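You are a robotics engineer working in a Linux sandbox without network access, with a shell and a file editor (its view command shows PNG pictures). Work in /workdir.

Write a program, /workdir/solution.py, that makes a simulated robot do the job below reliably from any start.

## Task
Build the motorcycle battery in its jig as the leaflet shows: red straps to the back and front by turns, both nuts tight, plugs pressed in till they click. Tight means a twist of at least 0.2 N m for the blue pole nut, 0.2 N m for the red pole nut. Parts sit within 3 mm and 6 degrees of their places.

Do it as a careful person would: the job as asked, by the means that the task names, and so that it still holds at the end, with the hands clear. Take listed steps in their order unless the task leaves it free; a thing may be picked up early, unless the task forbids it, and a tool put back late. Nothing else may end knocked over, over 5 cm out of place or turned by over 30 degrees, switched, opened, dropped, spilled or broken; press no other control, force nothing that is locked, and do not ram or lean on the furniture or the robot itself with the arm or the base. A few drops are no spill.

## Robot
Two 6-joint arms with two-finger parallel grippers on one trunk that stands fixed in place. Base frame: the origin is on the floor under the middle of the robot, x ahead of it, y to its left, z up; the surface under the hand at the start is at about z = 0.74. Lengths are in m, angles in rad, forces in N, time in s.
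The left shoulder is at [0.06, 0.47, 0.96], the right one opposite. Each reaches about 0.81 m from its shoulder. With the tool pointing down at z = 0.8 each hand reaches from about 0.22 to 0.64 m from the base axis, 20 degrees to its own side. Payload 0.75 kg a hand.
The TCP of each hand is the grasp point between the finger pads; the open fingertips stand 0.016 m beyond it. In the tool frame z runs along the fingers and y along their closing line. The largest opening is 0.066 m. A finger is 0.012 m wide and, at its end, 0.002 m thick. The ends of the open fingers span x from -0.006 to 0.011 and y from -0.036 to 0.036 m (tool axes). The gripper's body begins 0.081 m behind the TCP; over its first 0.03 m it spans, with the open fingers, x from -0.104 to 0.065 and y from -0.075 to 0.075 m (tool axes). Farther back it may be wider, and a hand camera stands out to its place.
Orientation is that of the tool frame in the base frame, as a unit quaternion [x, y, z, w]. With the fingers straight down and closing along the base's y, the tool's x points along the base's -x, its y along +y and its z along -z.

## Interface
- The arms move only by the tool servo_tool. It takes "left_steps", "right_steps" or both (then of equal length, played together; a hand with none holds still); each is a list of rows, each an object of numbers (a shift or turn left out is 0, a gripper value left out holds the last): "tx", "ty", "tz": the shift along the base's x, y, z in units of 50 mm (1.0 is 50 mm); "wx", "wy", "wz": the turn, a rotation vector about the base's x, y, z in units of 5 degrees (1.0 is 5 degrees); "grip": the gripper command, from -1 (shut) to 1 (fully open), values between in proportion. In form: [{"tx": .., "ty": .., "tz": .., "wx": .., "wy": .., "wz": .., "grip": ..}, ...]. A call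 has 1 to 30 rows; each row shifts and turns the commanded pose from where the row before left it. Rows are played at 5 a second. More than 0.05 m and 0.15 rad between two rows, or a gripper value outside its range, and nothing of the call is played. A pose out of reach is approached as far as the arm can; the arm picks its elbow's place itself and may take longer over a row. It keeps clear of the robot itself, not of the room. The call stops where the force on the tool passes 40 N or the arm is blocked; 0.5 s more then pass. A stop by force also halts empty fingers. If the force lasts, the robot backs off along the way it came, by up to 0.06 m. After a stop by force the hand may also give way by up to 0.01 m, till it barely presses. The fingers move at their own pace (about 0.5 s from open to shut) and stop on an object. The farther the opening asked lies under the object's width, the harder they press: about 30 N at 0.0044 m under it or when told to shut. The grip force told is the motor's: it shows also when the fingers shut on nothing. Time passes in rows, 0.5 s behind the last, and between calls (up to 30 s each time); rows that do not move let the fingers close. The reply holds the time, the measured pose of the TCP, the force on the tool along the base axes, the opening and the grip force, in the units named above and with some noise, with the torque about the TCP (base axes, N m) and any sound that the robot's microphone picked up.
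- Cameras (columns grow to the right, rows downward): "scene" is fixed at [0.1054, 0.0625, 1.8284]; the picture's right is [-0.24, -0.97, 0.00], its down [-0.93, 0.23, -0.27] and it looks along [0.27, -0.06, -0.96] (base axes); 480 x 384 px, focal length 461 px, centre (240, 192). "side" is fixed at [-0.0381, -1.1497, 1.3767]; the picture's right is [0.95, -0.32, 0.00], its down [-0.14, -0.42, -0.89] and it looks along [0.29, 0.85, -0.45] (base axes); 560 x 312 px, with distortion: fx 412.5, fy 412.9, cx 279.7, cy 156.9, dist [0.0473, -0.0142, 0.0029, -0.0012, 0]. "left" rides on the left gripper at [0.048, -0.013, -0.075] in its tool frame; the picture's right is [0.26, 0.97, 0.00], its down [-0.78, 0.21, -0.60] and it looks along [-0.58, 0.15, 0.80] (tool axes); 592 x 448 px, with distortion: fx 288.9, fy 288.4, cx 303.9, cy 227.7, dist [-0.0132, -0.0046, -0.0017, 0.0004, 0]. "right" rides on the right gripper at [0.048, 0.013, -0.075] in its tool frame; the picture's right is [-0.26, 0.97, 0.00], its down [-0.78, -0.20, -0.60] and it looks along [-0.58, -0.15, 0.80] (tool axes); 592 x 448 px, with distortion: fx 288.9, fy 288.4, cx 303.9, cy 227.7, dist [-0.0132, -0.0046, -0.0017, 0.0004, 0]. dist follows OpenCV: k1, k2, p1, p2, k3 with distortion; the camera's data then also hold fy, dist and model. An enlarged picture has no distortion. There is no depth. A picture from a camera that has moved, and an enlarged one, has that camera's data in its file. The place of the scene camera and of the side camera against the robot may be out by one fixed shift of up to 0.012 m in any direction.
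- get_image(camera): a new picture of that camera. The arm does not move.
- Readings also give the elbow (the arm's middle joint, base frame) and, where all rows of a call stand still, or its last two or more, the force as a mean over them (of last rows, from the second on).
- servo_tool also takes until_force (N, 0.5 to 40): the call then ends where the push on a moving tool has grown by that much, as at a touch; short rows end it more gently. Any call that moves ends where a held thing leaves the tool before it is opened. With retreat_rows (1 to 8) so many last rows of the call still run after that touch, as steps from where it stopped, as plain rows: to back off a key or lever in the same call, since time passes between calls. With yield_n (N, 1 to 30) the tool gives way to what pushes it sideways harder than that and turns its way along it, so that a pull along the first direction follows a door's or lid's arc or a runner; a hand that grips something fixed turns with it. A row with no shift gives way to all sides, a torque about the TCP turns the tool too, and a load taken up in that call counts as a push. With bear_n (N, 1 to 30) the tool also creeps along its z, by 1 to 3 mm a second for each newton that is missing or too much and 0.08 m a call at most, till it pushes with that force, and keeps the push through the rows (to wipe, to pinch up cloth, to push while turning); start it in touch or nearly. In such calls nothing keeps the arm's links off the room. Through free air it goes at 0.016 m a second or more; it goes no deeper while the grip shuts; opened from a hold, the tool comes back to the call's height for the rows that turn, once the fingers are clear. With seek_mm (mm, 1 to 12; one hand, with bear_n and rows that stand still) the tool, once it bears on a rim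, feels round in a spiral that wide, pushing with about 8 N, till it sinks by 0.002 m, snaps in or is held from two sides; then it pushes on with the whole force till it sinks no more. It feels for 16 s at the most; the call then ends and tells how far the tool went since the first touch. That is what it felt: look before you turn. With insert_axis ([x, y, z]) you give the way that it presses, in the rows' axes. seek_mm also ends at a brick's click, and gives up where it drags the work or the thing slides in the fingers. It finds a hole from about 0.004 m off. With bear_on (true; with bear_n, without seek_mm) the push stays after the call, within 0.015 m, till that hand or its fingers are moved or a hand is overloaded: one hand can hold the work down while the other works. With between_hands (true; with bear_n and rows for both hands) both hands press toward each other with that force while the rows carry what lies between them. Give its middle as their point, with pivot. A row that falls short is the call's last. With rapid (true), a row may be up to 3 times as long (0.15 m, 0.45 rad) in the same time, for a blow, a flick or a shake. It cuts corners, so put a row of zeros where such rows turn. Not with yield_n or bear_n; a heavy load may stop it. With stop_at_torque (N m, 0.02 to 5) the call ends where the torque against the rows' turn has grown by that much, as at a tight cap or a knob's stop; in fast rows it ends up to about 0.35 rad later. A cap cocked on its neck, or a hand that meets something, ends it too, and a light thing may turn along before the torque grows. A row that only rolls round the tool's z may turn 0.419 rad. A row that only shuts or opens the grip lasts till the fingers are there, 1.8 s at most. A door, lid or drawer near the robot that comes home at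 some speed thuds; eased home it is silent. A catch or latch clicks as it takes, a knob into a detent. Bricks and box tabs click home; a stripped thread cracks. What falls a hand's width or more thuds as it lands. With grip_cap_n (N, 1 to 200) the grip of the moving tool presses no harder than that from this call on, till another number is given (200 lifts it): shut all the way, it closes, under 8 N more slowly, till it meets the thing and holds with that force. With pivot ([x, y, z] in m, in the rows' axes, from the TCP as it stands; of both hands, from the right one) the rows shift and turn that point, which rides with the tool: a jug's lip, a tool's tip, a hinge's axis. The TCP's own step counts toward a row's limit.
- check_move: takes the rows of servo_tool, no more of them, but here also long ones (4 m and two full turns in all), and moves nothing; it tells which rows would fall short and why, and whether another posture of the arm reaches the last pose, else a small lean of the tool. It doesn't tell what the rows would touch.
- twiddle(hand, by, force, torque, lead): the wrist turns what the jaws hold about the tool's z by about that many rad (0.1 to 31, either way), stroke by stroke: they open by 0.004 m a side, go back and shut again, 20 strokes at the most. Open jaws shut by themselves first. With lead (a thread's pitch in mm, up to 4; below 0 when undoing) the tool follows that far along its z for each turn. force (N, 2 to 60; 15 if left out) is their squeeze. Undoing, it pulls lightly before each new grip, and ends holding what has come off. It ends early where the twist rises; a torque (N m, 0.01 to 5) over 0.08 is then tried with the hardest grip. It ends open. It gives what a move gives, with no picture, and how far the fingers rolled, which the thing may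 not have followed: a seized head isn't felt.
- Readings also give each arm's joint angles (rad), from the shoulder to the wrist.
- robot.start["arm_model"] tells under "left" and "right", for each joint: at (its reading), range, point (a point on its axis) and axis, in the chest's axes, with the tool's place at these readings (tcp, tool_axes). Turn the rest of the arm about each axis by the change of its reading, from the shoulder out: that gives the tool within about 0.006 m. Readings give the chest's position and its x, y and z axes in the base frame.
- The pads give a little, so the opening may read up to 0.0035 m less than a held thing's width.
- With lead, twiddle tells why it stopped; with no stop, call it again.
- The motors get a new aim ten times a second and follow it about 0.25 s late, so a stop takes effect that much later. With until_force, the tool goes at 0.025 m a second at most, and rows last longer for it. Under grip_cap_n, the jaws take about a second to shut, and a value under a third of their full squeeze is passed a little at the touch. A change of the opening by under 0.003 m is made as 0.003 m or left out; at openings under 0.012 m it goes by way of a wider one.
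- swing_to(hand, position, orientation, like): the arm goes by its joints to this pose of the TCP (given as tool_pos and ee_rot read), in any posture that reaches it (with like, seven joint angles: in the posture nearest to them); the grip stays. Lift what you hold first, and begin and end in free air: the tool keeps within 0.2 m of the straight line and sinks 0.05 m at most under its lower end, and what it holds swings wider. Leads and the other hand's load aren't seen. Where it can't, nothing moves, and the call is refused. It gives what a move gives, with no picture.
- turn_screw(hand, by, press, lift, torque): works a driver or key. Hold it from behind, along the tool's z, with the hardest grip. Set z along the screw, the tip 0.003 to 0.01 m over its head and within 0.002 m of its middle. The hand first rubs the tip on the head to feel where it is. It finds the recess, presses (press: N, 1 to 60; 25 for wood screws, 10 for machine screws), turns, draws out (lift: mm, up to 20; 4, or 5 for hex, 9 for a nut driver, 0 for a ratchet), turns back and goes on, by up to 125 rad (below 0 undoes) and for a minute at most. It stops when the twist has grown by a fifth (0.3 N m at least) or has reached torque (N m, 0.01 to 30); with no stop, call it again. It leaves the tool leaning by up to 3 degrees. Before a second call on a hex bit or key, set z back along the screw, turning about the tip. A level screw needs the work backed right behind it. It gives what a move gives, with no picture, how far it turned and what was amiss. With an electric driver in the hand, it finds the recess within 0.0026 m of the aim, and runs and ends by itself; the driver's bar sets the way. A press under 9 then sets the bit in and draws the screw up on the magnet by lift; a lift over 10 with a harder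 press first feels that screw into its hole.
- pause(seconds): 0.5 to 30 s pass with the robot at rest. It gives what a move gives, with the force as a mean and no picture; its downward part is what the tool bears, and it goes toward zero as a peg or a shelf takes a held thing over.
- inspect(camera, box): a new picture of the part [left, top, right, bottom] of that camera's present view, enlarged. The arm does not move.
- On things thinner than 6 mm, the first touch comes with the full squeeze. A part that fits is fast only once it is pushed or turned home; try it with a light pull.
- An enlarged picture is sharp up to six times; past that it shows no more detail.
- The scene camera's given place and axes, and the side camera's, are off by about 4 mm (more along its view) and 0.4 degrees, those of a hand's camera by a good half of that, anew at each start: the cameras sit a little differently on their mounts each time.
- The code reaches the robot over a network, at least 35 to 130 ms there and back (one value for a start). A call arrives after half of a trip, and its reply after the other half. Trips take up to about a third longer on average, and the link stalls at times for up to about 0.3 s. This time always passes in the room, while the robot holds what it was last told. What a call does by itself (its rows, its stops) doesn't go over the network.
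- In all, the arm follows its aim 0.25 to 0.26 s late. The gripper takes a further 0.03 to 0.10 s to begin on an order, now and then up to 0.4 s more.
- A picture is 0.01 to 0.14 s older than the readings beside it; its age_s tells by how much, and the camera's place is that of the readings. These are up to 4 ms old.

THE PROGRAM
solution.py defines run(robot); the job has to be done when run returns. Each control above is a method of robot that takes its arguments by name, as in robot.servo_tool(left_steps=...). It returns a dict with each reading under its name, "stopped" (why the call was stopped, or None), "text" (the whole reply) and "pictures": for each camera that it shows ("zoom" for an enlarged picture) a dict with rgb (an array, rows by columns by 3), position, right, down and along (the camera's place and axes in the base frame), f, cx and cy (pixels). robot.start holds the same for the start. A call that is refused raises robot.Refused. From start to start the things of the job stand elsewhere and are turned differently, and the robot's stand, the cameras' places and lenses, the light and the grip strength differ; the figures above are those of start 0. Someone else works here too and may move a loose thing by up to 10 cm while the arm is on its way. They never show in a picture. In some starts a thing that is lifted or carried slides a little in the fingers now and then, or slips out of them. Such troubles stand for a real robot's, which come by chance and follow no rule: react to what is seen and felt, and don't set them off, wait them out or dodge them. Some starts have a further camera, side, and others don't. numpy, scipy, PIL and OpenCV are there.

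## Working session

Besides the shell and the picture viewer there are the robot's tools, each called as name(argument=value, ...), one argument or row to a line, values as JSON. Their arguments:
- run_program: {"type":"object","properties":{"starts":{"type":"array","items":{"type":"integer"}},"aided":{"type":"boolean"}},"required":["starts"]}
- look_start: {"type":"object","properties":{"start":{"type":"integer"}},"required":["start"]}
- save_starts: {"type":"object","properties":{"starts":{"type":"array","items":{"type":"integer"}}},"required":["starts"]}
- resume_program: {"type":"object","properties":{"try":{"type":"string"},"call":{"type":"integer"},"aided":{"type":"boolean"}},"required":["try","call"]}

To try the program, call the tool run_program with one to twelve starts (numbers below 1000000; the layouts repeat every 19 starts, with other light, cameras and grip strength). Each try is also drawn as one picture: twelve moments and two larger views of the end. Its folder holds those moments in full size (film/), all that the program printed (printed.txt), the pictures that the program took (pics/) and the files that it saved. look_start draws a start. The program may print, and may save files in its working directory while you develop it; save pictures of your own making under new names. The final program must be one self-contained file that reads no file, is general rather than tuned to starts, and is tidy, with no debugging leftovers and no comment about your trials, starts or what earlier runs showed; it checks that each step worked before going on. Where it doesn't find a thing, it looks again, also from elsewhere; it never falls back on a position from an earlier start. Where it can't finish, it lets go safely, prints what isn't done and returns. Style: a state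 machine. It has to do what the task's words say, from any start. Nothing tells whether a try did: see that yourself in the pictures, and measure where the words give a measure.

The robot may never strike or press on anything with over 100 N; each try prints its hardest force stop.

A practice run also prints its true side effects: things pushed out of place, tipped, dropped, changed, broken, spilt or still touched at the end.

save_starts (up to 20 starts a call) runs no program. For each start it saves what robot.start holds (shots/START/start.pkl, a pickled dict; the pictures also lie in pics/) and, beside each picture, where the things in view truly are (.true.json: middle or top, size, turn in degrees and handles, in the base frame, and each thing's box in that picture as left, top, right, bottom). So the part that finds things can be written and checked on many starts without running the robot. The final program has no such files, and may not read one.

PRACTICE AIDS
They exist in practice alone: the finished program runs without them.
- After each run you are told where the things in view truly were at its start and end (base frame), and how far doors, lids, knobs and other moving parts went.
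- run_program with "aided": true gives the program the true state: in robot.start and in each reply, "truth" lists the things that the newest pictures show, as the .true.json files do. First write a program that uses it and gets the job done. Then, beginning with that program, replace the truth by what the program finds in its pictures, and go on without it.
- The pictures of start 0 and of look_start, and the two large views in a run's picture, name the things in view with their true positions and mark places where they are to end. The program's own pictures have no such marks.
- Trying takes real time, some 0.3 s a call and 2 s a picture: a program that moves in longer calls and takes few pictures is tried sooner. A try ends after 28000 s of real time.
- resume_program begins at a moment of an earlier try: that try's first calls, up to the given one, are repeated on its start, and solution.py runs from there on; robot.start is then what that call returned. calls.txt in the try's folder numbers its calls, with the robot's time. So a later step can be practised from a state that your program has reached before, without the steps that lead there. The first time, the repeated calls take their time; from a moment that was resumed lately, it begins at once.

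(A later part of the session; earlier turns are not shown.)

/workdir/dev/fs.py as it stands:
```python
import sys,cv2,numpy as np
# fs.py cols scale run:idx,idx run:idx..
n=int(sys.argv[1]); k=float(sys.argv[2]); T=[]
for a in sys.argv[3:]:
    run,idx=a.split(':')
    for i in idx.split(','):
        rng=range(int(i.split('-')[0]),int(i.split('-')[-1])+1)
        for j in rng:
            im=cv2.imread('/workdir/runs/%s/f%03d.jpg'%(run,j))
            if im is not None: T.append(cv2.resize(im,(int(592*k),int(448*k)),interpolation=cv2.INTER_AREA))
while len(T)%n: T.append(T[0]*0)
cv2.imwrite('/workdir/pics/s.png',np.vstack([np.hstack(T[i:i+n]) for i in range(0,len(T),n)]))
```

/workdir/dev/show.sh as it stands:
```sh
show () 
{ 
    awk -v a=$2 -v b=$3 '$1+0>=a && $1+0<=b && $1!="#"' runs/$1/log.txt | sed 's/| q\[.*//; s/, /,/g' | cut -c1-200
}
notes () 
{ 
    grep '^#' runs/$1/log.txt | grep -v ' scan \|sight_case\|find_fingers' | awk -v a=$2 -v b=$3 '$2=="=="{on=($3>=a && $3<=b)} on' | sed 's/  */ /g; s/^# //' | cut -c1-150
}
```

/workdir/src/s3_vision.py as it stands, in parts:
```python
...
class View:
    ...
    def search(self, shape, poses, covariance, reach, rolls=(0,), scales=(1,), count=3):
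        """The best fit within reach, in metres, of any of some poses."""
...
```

```bash
cd /workdir; for s in 66 69 52; do n=$(grep "^# == .* TIGHTEN red" runs/036_start$s/log.txt | head -1 | awk '{print $3}'); source dev/show.sh; grep screw_on runs/036_start$s/log.txt; show 036_start$s $((n+9)) $((n+24)) | cut -c1-150; done
```

```text
# screw_on True lean 0 7.9..2.6 h 7.6
# screw_on True lean 10 6.5..4.2 h 8.7
574 1144 l until_f=6 4x[-1.3,0.0,-13.4,0.2,0.0,0.1] | [438.7,40.4,915.4] F[2.5,-4.1,1.1] T-0.01 o33.3 | stopped in row 3: force 
575 1145 l until_f=7 1x[1.6,1.1,2.1,-1.0,-0.2,0.5] | [437.9,40.0,911.9] F[4.2,-4.8,0.4] T-0.02 o33.3 |  
576 1145 l  1x[0.3,-0.4,-9.8,0.8,0.6,-0.2] | [437.6,39.5,913.2] F[-0.5,-0.4,-0.5] T0.01 o33.3 |  
577 1146 l  2x[2.8,0.3,0.2,-0.2,-0.5,0.0] | [440.3,39.1,913.1] F[3.1,-2.2,0.8] T-0.01 o33.3 |  
578 1147 l  2x[-2.4,3.6,-4.5,1.1,0.7,-0.0] | [439.3,41.1,911.3] F[1.5,-1.5,0.1] T0.01 o33.3 |  
579 1148 l grip_ca=200 g-1.00 | [439.1,41.2,911.4] F[0.0,-1.6,0.2] T-0.01 o23.7 |  
580 1152 l stop_at=0.2 18x[1.8,-2.6,8.1,-7.1,-6.2,-135.7] | [442.0,41.5,916.0] F[-1.7,2.5,-3.8] T0.08 o23.7 |  
581 1154 l  g0.01 | [441.6,41.2,916.1] F[1.7,-1.2,0.2] T-0.04 o33.7 |  
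582 1158 l  18x[-3.0,-1.6,-4.5,6.6,5.8,135.4] | [439.5,41.6,916.5] F[-3.6,3.7,0.0] T-0.03 o33.7 |  
583 1159 l  2x[-1.7,-0.7,-7.7,0.1,0.5,-0.1] | [437.8,39.3,912.7] F[-0.3,0.0,0.9] T0.04 o33.7 |  
584 1160 l  2x[2.3,1.6,0.0,-0.1,-0.1,0.3] | [438.1,39.5,908.7] F[1.3,-1.4,1.5] T0.02 o33.7 |  
585 1161 l grip_ca=200 g-1.00 | [438.3,39.3,908.7] F[-2.3,3.3,-0.3] T0.01 o23.7 |  
586 1165 l stop_at=0.2 18x[2.2,-0.1,6.0,-6.9,-6.2,-135.3] | [441.7,40.9,912.4] F[-3.3,4.7,-0.3] T0.04 o23.7 |  
587 1166 l  g0.01 | [441.1,40.8,913.3] F[-1.2,0.4,0.3] T0.01 o33.7 |  
588 1170 l  18x[-3.0,-1.6,-4.5,6.6,5.8,135.4] | [437.8,40.0,909.4] F[-2.9,4.7,-1.1] T-0.03 o33.7 |  
589 1171 l  2x[4.0,1.5,13.7,-1.1,-1.0,0.4] | [439.0,40.9,909.9] F[0.2,-0.2,0.0] T-0.02 o33.7 |  
# screw_on True lean 0 8.1..2.9 h 7.5
# screw_on True lean 14 8.1..6.0 h 7.5
602 1209 r until_f=6 2x[0.7,-0.6,-1.8,-0.2,-0.2,-0.0] | [440.8,-22.1,919.9] F[1.5,0.8,1.2] T0.0 o32.9 |  
603 1209 r  1x[-1.0,-0.8,1.3,-0.3,0.4,-0.1] | [439.1,-23.6,919.6] F[-3.1,-2.6,-0.1] T0.0 o32.9 |  
604 1210 r  2x[0.6,1.5,0.4,0.4,-0.1,-0.1] | [439.4,-22.1,919.5] F[-0.9,-1.2,-0.2] T-0.01 o32.9 |  
605 1211 r grip_ca=200 g-1.00 | [439.8,-21.4,919.7] F[0.9,0.7,3.3] T-0.02 o22.3 |  
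606 1215 r stop_at=0.2 16x[-2.2,0.5,-2.7,-3.3,7.6,-119.9] | [435.6,-20.9,913.7] F[-1.1,-2.8,0.4] T0.07 o22.3 |  
607 1216 r  g0.01 | [436.6,-21.1,913.7] F[-0.1,0.6,0.0] T0.03 o33.4 |  
608 1220 r  16x[6.0,-1.6,6.0,4.0,-8.4,119.8] | [441.4,-22.8,923.5] F[-3.0,-2.6,-0.3] T0.01 o33.4 |  
609 1221 r  2x[-3.5,0.4,-8.1,-0.7,0.3,0.2] | [439.2,-21.9,917.8] F[0.8,0.8,1.5] T0.0 o33.4 |  
610 1222 r grip_ca=200 g-1.00 | [439.4,-22.2,917.7] F[-2.5,-2.6,0.7] T-0.01 o23.7 |  
611 1226 r stop_at=0.2 16x[-3.1,0.4,-3.8,-3.6,8.1,-119.9] | [436.7,-22.4,911.6] F[-2.0,-3.3,-0.3] T0.02 o23.7 |  
612 1227 r  g0.01 | [436.6,-22.2,911.9] F[-1.4,-1.2,0.5] T-0.03 o33.8 |  
613 1231 r  16x[6.0,-1.6,6.1,4.0,-8.4,119.8] | [440.3,-22.6,918.7] F[-2.8,-4.2,-1.7] T-0.02 o33.8 |  
614 1232 r grip_ca=200 g-1.00 | [441.0,-22.0,918.4] F[0.6,0.9,4.2] T0.01 o23.7 |  
615 1236 r stop_at=0.2 16x[-6.0,1.6,-6.5,-3.7,7.9,-119.7] | [435.2,-21.3,912.4] F[-3.3,-3.9,-1.1] T0.06 o23.7 |  
616 1236 r  g0.01 | [435.4,-21.3,912.4] F[-1.0,-1.6,-0.7] T0.01 o33.8 |  
617 1240 r  16x[6.0,-1.6,6.1,4.0,-8.4,119.8] | [440.5,-23.1,917.6] F[-3.6,-3.4,0.4] T-0.03 o33.8 |  
# screw_on True lean 0 8.1..2.9 h 7.2
# screw_on True lean 14 6.8..4.5 h 7.8
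621 1390 l until_f=6 4x[3.2,2.2,-9.8,-0.2,-0.2,0.3] | [489.1,82.4,913.9] F[4.0,-4.4,-0.3] T-0.01 o33.4 |  
622 1391 l  1x[0.2,-0.5,-9.5,0.7,0.6,0.1] | [489.6,82.7,916.2] F[-1.7,2.2,-0.4] T-0.02 o33.4 |  
623 1392 l  2x[-1.0,0.2,-5.9,0.2,0.4,-0.2] | [489.9,82.4,914.4] F[1.5,-1.8,0.4] T0.03 o33.4 |  
624 1394 l grip_ca=200 g-1.00 | [489.2,81.7,912.6] F[1.9,-2.0,4.5] T0.04 o23.8 |  
625 1398 l stop_at=0.2 18x[2.5,4.1,-1.9,4.2,2.6,-135.6] | [490.6,87.3,908.8] F[-4.9,3.6,0.0] T0.02 o23.6 |  
626 1399 l  g0.01 | [491.8,86.7,910.7] F[-4.2,1.7,-0.2] T0.04 o33.6 |  
627 1403 l  18x[-3.0,-6.6,3.9,-4.3,-3.6,135.6] | [490.6,83.0,915.5] F[-3.6,3.4,-1.1] T-0.01 o33.6 |  
628 1404 l grip_ca=200 g-1.00 | [490.1,82.5,915.6] F[-3.8,5.0,-0.1] T-0.02 o23.8 |  
629 1408 l stop_at=0.2 18x[2.4,6.1,-6.2,4.4,3.3,-135.5] | [491.3,87.4,911.2] F[-4.0,3.3,2.1] T0.04 o23.6 |  
630 1409 l  g0.01 | [491.2,87.2,909.0] F[-3.8,1.5,-0.2] T0.01 o33.6 |  
631 1413 l  18x[-3.0,-6.6,4.0,-4.3,-3.6,135.6] | [489.8,81.5,912.9] F[-3.7,4.4,-1.4] T0.0 o33.6 |  
632 1414 l grip_ca=200 g-1.00 | [489.6,80.8,912.4] F[1.3,-2.1,7.4] T0.07 o23.6 |  
633 1419 l stop_at=0.2 18x[3.1,6.5,-9.4,4.1,3.0,-135.6] | [491.8,87.3,908.4] F[-3.5,4.4,3.7] T0.06 o23.6 |  
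634 1420 l  g0.01 | [492.0,88.1,904.0] F[-2.4,0.8,-0.2] T-0.02 o33.6 |  
635 1424 l  18x[-3.0,-6.6,4.0,-4.3,-3.6,135.6] | [489.2,81.8,907.3] F[-3.4,3.6,-1.1] T-0.03 o33.6 |  
636 1425 l  2x[1.3,0.6,14.4,-0.6,-1.1,0.1] | [490.4,82.0,913.3] F[-0.7,0.5,1.0] T0.01 o33.6 |  
```

```bash
cd /workdir; source dev/show.sh; notes 036_start49 378 412; show 036_start49 378 395
```

```text
== 378 CHOOSE blue nut on the minus post 1178s cpu 125 228MB
move left lean 45 cost 2.9 True tilt 80 [0.4487 0.1036 0.7772] [0.4448 0.0889 0.882 ]
== 378 PICK blue nut on the minus post 1179s cpu 126 228MB
raised Blocked()
== 383 BLOCKED blue nut on the minus post 1207s cpu 126 228MB
SETBACK the hand did not get there
== 383 CHOOSE blue nut on the minus post 1207s cpu 126 228MB
move left lean -40 cost 2.9 True tilt 80 [0.4487 0.1036 0.7772] [0.4448 0.0889 0.882 ]
== 383 PICK blue nut on the minus post 1207s cpu 126 228MB
133 pick blue nut 0.16 -14 [ 2.2 9.5 -0.2 0.1 -0.2 1.4] true [0.383, -0.186, 0.747] tilt 0 off [ 68. 307. 31.]
134 pick blue nut 0.18 -12 [ 2.9 4.7 -5.8 -5.4 -0.3 1.8] true [0.383, -0.186, 0.747] tilt 0 off [ 68. 302. 25.]
SETBACK the part is not where it was
== 388 SURVEY blue nut on the minus post 1225s cpu 127 228MB
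missing {}
== 407 CHOOSE blue nut on the minus post 1341s cpu 162 238MB
move right lean 35 cost 2.5 True tilt 0 [ 0.3867 -0.1949 0.7404] [0.4448 0.0889 0.882 ]
== 407 PICK blue nut on the minus post 1343s cpu 163 238MB
147 pick blue nut 0.92 64 [ 0.1 0.8 0.2 0.2 -0. 0. ] true [0.383, -0.186, 0.747] tilt 0 off [ 4. -8. 1.]
148 pick blue nut 0.93 65 [0.1 0.9 0.1 0.5 0.1 0. ] true [0.383, -0.186, 0.747] tilt 0 off [ 4. -8. 1.]
reach_down True [ 0.3 -0. -0.8]
379 756 r  1x[-0.5,-0.3,11.3,-0.0,0.0,0.0] | [445.5,-27.2,937.6] F[-0.1,0.8,-1.6] T-0.13 o22.9 |  
380 762 r  22x[-203.9,-386.9,74.6,-58.0,41.7,-73.6] | [244.1,-410.0,1035.6] F[1.4,1.0,0.8] T0.01 o22.9 |  
381 762 l  g0.10 | [244.7,433.3,1035.0] F[-0.2,0.2,0.2] T0.01 o36.1 |  
382 766 l  18x[195.6,-307.1,-105.3,-41.7,28.7,81.2] | [438.9,129.5,926.1] F[-1.9,0.6,-0.5] T-0.02 o36.1 |  
383 768 l  7x[-4.1,1.3,-107.4,0.6,0.2,-0.9] | [439.2,127.0,867.3] F[-2.1,1.7,5.2] T-0.11 o39.0 | stops so far: 1,the hardest at 47 N stopped in row 6: the force on the tool passed its limit at 47 N (t
384 770 l  3x[1.7,-0.3,65.6,-0.5,-0.9,0.4] | [439.8,128.2,922.1] F[0.9,-0.2,-2.2] T0.04 o38.7 | stops so far: 1,the hardest at 47 N 
385 772 l  g0.10 | [439.1,127.9,923.5] F[0.8,0.2,-0.9] T0.01 o35.7 | stops so far: 1,the hardest at 47 N 
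386 778 l  28x[-3.6,2.0,2.7,8.0,-109.8,-141.7] | [437.8,126.2,929.2] F[3.0,-0.9,-2.2] T-0.01 o35.7 | stops so far: 1,the hardest at 47 N 
387 780 l  7x[-1.9,2.5,-119.0,0.8,1.2,-0.4] | [437.0,128.7,824.8] F[-0.5,-0.6,0.9] T-0.04 o35.7 | stops so far: 1,the hardest at 47 N 
392 789 l  5x[5.5,-1.6,119.5,-1.0,-2.0,0.8] | [440.0,128.6,924.6] F[-0.1,-0.7,-1.3] T0.0 o35.7 | stops so far: 1,the hardest at 47 N 
393 793 l  17x[-32.1,235.4,81.2,75.2,8.7,0.3] | [411.7,360.1,1026.3] F[0.8,-0.1,0.8] T-0.01 o35.7 | stops so far: 1,the hardest at 47 N 
394 794 l  g1.00 | [411.8,360.5,1026.0] F[0.6,-1.0,1.1] T-0.05 o65.7 | stops so far: 1,the hardest at 47 N 
```

```bash
cd /workdir; grep "blue nut" runs/036_start49/log.txt | grep scan | cut -c1-170; for r in runs/03[36]_*; do grep -H " scan " $r/log.txt | python3 -c "
import sys,re
for l in sys.stdin:
    m=re.search(r'(\d+) scan (\D+) (\d\.\d+) (-?\d+) .*off \[(.*)\]',l)
    if m and 'group' not in l:
        off=[float(x) for x in m[5].split()]
        if max(map(abs,off))>30 and float(m[3])>0.55 and m[2]!='plug': print(l[5:16],m[1],m[2],m[3],m[4],off)
"; done | awk '{k=$1 $3 $4; if(!(k in s)||$(NF-4)>s[k]){s[k]=$(NF-4);t[k]=$0}} END{for(k in t)print t[k]}' | sort
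```

```text
# 035 scan blue nut 0.67 32 [ 1.5  5.4 -0.9  9.1 -0.2  1.3] true [0.383, -0.186, 0.747] tilt 0 off [ 66. 297.  31.]
# 135 scan blue nut 0.57 35 [ 0.7 -0.9  0.1 -0.2 -0.3 -0.3] true [0.383, -0.186, 0.747] tilt 0 off [ 86. 308.  24.]
# 136 scan blue nut 0.58 36 [ 2.5 -3.8 -2.7 -0.2 -0.3 -0.3] true [0.383, -0.186, 0.747] tilt 0 off [ 88. 305.  22.]
# 137 scan blue nut 0.50 26 [ 0.4 -0.6  0.4 -0.5  0.1  0.1] true [0.383, -0.186, 0.747] tilt 0 off [ 69. 305.  32.]
# 138 scan blue nut 0.51 25 [ 0.  -2.5 -2.4  0.2 -1.8  3.1] true [0.383, -0.186, 0.747] tilt 0 off [ 37. 339. 106.]
# 139 scan blue nut 0.66 12 [ 0.3 -0.5  1.4  2.3 -2.7 -4. ] true [0.383, -0.186, 0.747] tilt 0 off [ 70. 309.  29.]
# 140 scan blue nut 0.59 34 [ 0.5 -0.3  0.6  0.1 -5.4 -0.6] true [0.383, -0.186, 0.747] tilt 0 off [ 17. 117. 129.]
# 141 scan blue nut 0.85 57 [-0.4 -0.7  0.3 -0.2 -0.   0. ] true [0.383, -0.186, 0.747] tilt 0 off [ 4. -9.  1.]
# 142 scan blue nut 0.94 66 [-0.3 -0.8  2.4 -1.5 -0.8 -0. ] true [0.383, -0.186, 0.747] tilt 0 off [ 4. -9.  3.]
# 143 scan blue nut 0.58 29 [ 0.  -1.   0.2  0.   0.1 -0. ] true [0.383, -0.186, 0.747] tilt 0 off [  5. -10.   3.]
# 144 scan blue nut 0.88 60 [-1.6  0.4  0.9  4.8  6.1 -0.3] true [0.383, -0.186, 0.747] tilt 0 off [ 4. -9.  4.]
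# 145 scan blue nut 0.59 36 [-0.8  0.3  6.  -2.1 -1.4 -0. ] true [0.383, -0.186, 0.747] tilt 0 off [ 4. -9.  7.]
# 146 scan blue nut 0.80 51 [-0.4  4.4 -2.1 26.9  1.1  1.7] true [0.383, -0.186, 0.747] tilt 0 off [  4. -10.   4.]
033_start38 023 blue nut 0.61 37 [-24.0, 332.0, 36.0]
033_start38 060 red nut 0.65 42 [143.0, 556.0, 4.0]
033_start40 042 red nut 0.61 37 [209.0, 311.0, 4.0]
033_start41 014 red nut 0.65 7 [-108.0, 245.0, 113.0]
033_start41 023 blue nut 0.59 34 [-5.0, 634.0, 5.0]
033_start42 064 red nut 0.68 15 [131.0, 442.0, 4.0]
033_start43 063 red nut 0.65 41 [232.0, 432.0, -1.0]
033_start44 014 blue nut 0.56 37 [362.0, 755.0, 12.0]
033_start45 084 bush 0.56 25 [-112.0, -3.0, 8.0]
036_start49 020 red nut 0.59 42 [124.0, 572.0, 6.0]
036_start49 035 blue nut 0.67 32 [66.0, 297.0, 31.0]
036_start52 017 blue nut 0.63 19 [155.0, 267.0, 31.0]
036_start52 077 red nut 0.57 38 [113.0, 482.0, 5.0]
036_start55 078 bush 0.69 26 [-69.0, -198.0, 33.0]
036_start57 022 blue nut 0.61 37 [-21.0, 340.0, 34.0]
036_start57 086 red nut 0.66 17 [124.0, 532.0, 5.0]
036_start66 019 blue nut 0.62 17 [109.0, 312.0, 33.0]
036_start69 150 blue nut 0.61 29 [118.0, 90.0, 126.0]
036_start70 024 blue nut 0.59 21 [86.0, 357.0, 31.0]
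```

```bash
cd /workdir; python3 dev/fs.py 4 0.6 036_start49:35,135,140 036_start57:22,86 033_start38:23,60 033_start40:42 033_start43:63 036_start55:78 036_start69:150 036_start52:17; grep -h "^# move.*" runs/036_start5[257]/log.txt runs/036_start69/log.txt runs/036_start70/log.txt | grep -v "tilt 0 " | cut -c1-120
```

```text
# move left lean -50 cost 3.7 True tilt 89   [0.4984 0.2148 0.7778] [0.4933 0.2023 0.8817]
# move right lean 90 cost 13.4 False tilt 90  wide [ 0.5109 -0.2619  0.7484] [ 0.38   -0.048   0.7488]
# move right lean 100 cost 13.6 False tilt 89  wide [ 0.5131 -0.2616  0.7478] [ 0.38   -0.048   0.7488]
# move right lean 90 cost 11.4 False tilt 89   [ 0.5127 -0.2776  0.7484] [ 0.38   -0.048   0.7488]
# move left lean 50 cost 3.4 True tilt 90   [ 0.3782 -0.0506  0.7488] [0.5333 0.2025 0.8658]
# move right lean 35 cost 2.7 True tilt 4   [ 0.377  -0.2533  0.7728] [0.4359 0.0764 0.8729]
# move right lean 10 cost 9.6 False tilt 1   [ 0.4158 -0.2551  0.7433] [0.32  0.024 0.74 ]
# move left lean 105 cost 8.1 False tilt 77   [0.3492 0.0916 0.7791] [0.5083 0.2695 0.7521]
# move left lean 35 cost 1.7 True tilt 66   [0.4467 0.3356 0.7494] [ 0.3898 -0.0184  0.8819]
# move left lean 130 cost 12.6 False tilt 179  wide [0.4045 0.0075 0.8808] [0.5    0.2685 0.7521]
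# move right lean 130 cost 12.6 False tilt 179  wide [0.4043 0.0076 0.8809] [ 0.5203 -0.1975  0.7521]
# move right lean -135 cost 13.2 False tilt 179   [ 0.4047 -0.0041  0.8811] [ 0.3238 -0.1385  0.7521]
# move left lean 135 cost 12.7 False tilt 179  wide [0.403  0.0055 0.8792] [0.5    0.2835 0.7521]
# move right lean 130 cost 12.6 False tilt 179  wide [0.4057 0.0071 0.8801] [ 0.5203 -0.1975  0.7521]
# move left lean 130 cost 12.6 False tilt 179  wide [0.4045 0.0046 0.8806] [0.5    0.2685 0.7521]
# move right lean 130 cost 12.6 False tilt 179  wide [0.4049 0.0033 0.8808] [ 0.5203 -0.1975  0.7521]
# move left lean 40 cost 1.6 True tilt 40   [0.4123 0.0651 0.8699] [0.4437 0.0984 0.8818]
# move right lean 29 cost 4.1 True tilt 1   [ 0.3819 -0.3123  0.7419] [0.4838 0.0294 0.8658]
# move right lean 35 cost 4.5 True tilt 1   [ 0.4156 -0.3478  0.7418] [0.4838 0.0524 0.8658]
# move right lean -130 cost 10.9 False tilt 179   [ 0.3325 -0.1369  0.7551] [ 0.3163 -0.1135  0.7521]
# move right lean 50 cost 3.3 True tilt 90   [ 0.3167 -0.1138  0.7521] [0.4348 0.0981 0.8817]
```

View /workdir/pics/s.png

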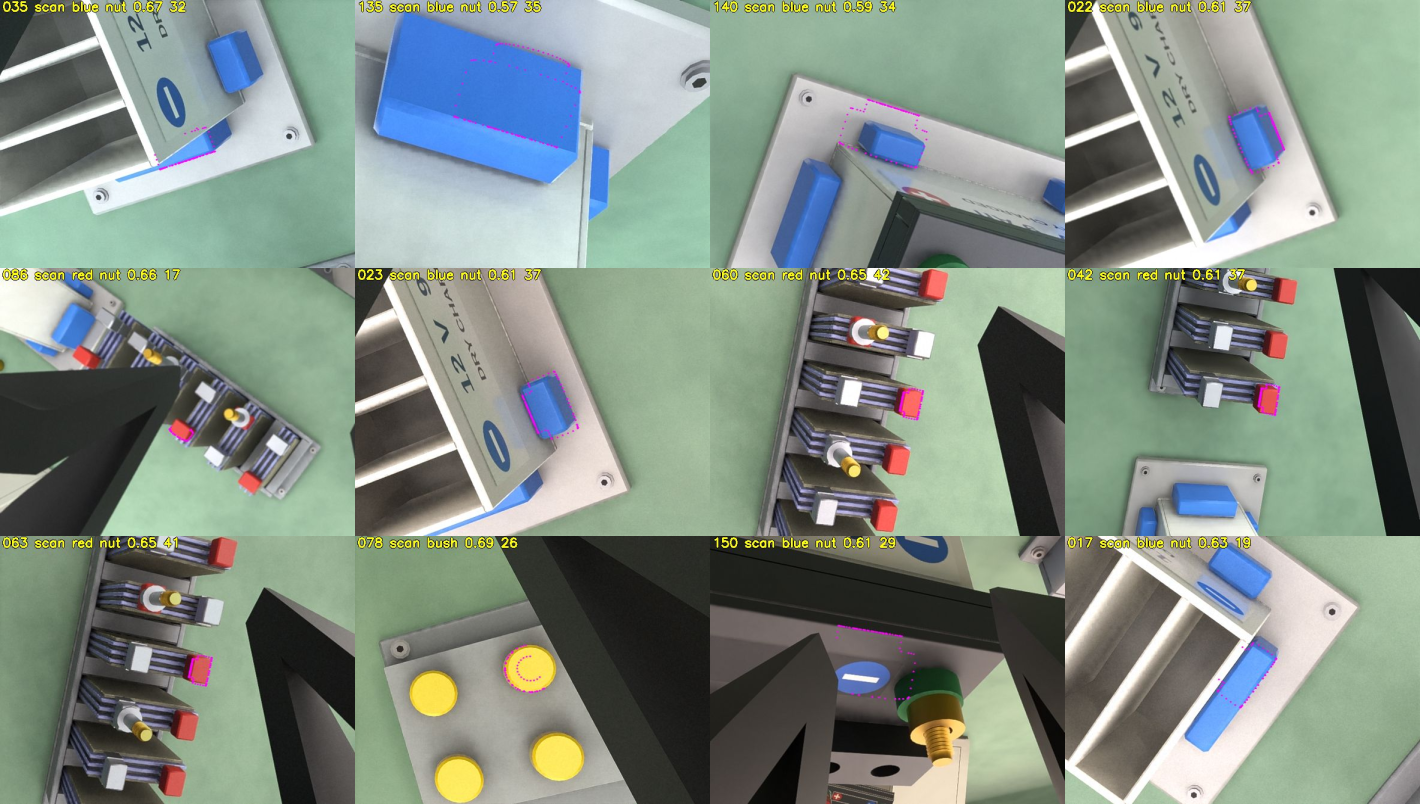

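```bash
cd /workdir; source dev/show.sh; notes 036_start52 938 980 | cut -c1-140; show 036_start52 940 957 | cut -c1-150
```

```text
== 938 CHOOSE plug in cell 1 2820s cpu 364 247MB
move right lean 90 cost 13.4 False tilt 90 wide [ 0.5109 -0.2619 0.7484] [ 0.38 -0.048 0.7488]
== 938 PICK plug in cell 1 2834s cpu 378 247MB
245 pick plug 0.82 48 [ 2.3 0.3 -0.7 0.1 0.1 -0.8] true [0.53, 0.083, 0.879] tilt 0 off [ -25. -336. -131.]
246 pick plug 0.83 50 [ 2.3 0.4 -1. 0.2 0.2 -0.9] true [0.53, 0.083, 0.879] tilt 0 off [ -26. -336. -132.]
reach_down True [ 1. -0.1 0.7]
SETBACK the fingers missed the part
== 955 CHOOSE plug in cell 1 2865s cpu 378 247MB
move right lean 100 cost 13.6 False tilt 89 wide [ 0.5131 -0.2616 0.7478] [ 0.38 -0.048 0.7488]
== 955 PICK plug in cell 1 2877s cpu 390 247MB
247 pick plug 0.26 -3 [ -3.1 -15.9 -0.2 -0. -0. 7.8] true [0.53, 0.083, 0.879] tilt 0 off [ -30. -353. -131.]
248 pick plug 0.38 7 [ -3.7 -15. -3.8 -3.9 -4. 5.4] true [0.53, 0.083, 0.879] tilt 0 off [ -30. -352. -136.]
SETBACK the part is not where it was
== 960 SURVEY plug in cell 1 2889s cpu 391 247MB
missing {}
== 962 CHOOSE plug in cell 1 2897s cpu 395 300MB
move right lean 90 cost 11.4 False tilt 89 [ 0.5127 -0.2776 0.7484] [ 0.38 -0.048 0.7488]
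== 962 PICK plug in cell 1 2907s cpu 405 300MB
254 pick plug 0.78 48 [-0.8 -0.5 -0.5 0. 0.1 -0.1] true [0.53, 0.083, 0.879] tilt 0 off [ -28. -355. -131.]
255 pick plug 0.78 49 [-0.8 -0.4 -0.9 0.1 0.1 -0.2] true [0.53, 0.083, 0.879] tilt 0 off [ -28. -354. -131.]
reach_down True [ 0.8 -0.2 -1.8]
== 974 SET_DOWN plug in cell 1 2930s cpu 405 300MB
256 inspect_hold plug 0.68 28 [ 0.4 -0.2 -0. -0.7 -0. 0.5] true [0.53, 0.083, 0.879] tilt 0 off [-154. -117. -86.]
== 980 CHOOSE plug in cell 1 2943s cpu 405 300MB
move left lean 50 cost 3.4 True tilt 90 [ 0.3782 -0.0506 0.7488] [0.5333 0.2025 0.8658]
== 980 PICK plug in cell 1 2943s cpu 406 300MB
257 pick plug 0.72 46 [-3.1 1.1 -1.1 -0.2 0. 0.1] true [0.53, 0.083, 0.879] tilt 0 off [-155. -120. -131.]
258 pick plug 0.75 49 [-3.2 1. -1.7 -0.3 0. 0.1] true [0.53, 0.083, 0.879] tilt 0 off [-155. -121. -132.]
reach_down True [-0.3 0.4 -0.9]
940 2038 l  14x[-286.5,247.5,76.6,7.6,12.4,60.2] | [248.7,418.2,1034.5] F[1.2,-0.6,1.1] T-0.04 o24.0 |  
941 2039 r  g1.00 | [238.5,-420.1,1038.8] F[0.0,-0.7,-0.9] T0.0 o66.0 |  
942 2044 r  20x[236.9,161.1,-98.8,-6.9,-0.9,137.0] | [473.9,-262.1,934.3] F[-2.9,-1.1,-1.0] T-0.03 o66.0 |  
943 2046 r  8x[-1.1,-1.2,-138.0,0.5,0.6,0.2] | [474.3,-260.2,803.2] F[1.7,0.6,0.6] T0.04 o66.0 |  
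945 2048 r  4x[7.2,1.1,-20.3,0.5,-0.3,-1.5] | [476.4,-259.3,777.7] F[-3.3,-1.4,1.5] T0.0 o66.0 |  
946 2049 r  2x[4.2,-0.6,11.4,0.2,-1.2,0.2] | [477.5,-261.4,778.7] F[-1.0,-0.4,-2.1] T-0.01 o66.0 |  
947 2050 r  2x[-7.9,-1.2,-20.7,-0.9,1.7,0.7] | [478.2,-261.4,772.9] F[1.0,-0.1,0.6] T-0.01 o66.0 |  
948 2051 r until_f=6 5x[-0.8,0.4,-13.2,-0.1,0.1,-0.3] | [477.8,-261.4,760.3] F[0.7,-0.9,-0.2] T0.02 o66.0 |  
949 2055 r grip_ca=5 g-1.00 | [476.4,-263.7,757.1] F[1.5,-0.6,3.6] T-0.05 o26.4 |  
950 2056 r grip_ca=5 g-1.00 | [476.4,-263.7,757.1] F[-0.7,-1.3,4.5] T-0.04 o26.4 |  
951 2056 r grip_ca=5 g-1.00 | [476.4,-263.7,757.1] F[1.4,-0.7,2.7] T-0.07 o26.4 |  
952 2058 r grip_ca=12.5 g-1.00 | [476.7,-264.1,757.1] F[-0.1,-0.5,-1.2] T-0.08 o25.2 |  
953 2059 r grip_ca=200 g-1.00 | [476.6,-264.4,756.8] F[0.5,0.1,-0.3] T-0.16 o24.6 |  
954 2060 r  g1.00 | [476.6,-262.7,756.9] F[0.8,0.5,1.2] T-0.02 o65.6 |  
955 2062 r  6x[5.7,2.1,51.8,0.7,-1.4,-0.1] | [474.8,-263.4,793.8] F[0.0,-1.0,-1.4] T0.01 o65.6 |  
956 2075 r  6x[-4.4,-2.5,143.1,-0.1,0.0,-0.2] | [477.9,-262.2,938.0] F[0.8,-0.1,-1.7] T0.01 o65.6 |  
957 2076 r  g1.00 | [478.0,-262.1,938.5] F[-1.5,0.7,-1.0] T-0.01 o65.6 |  
```

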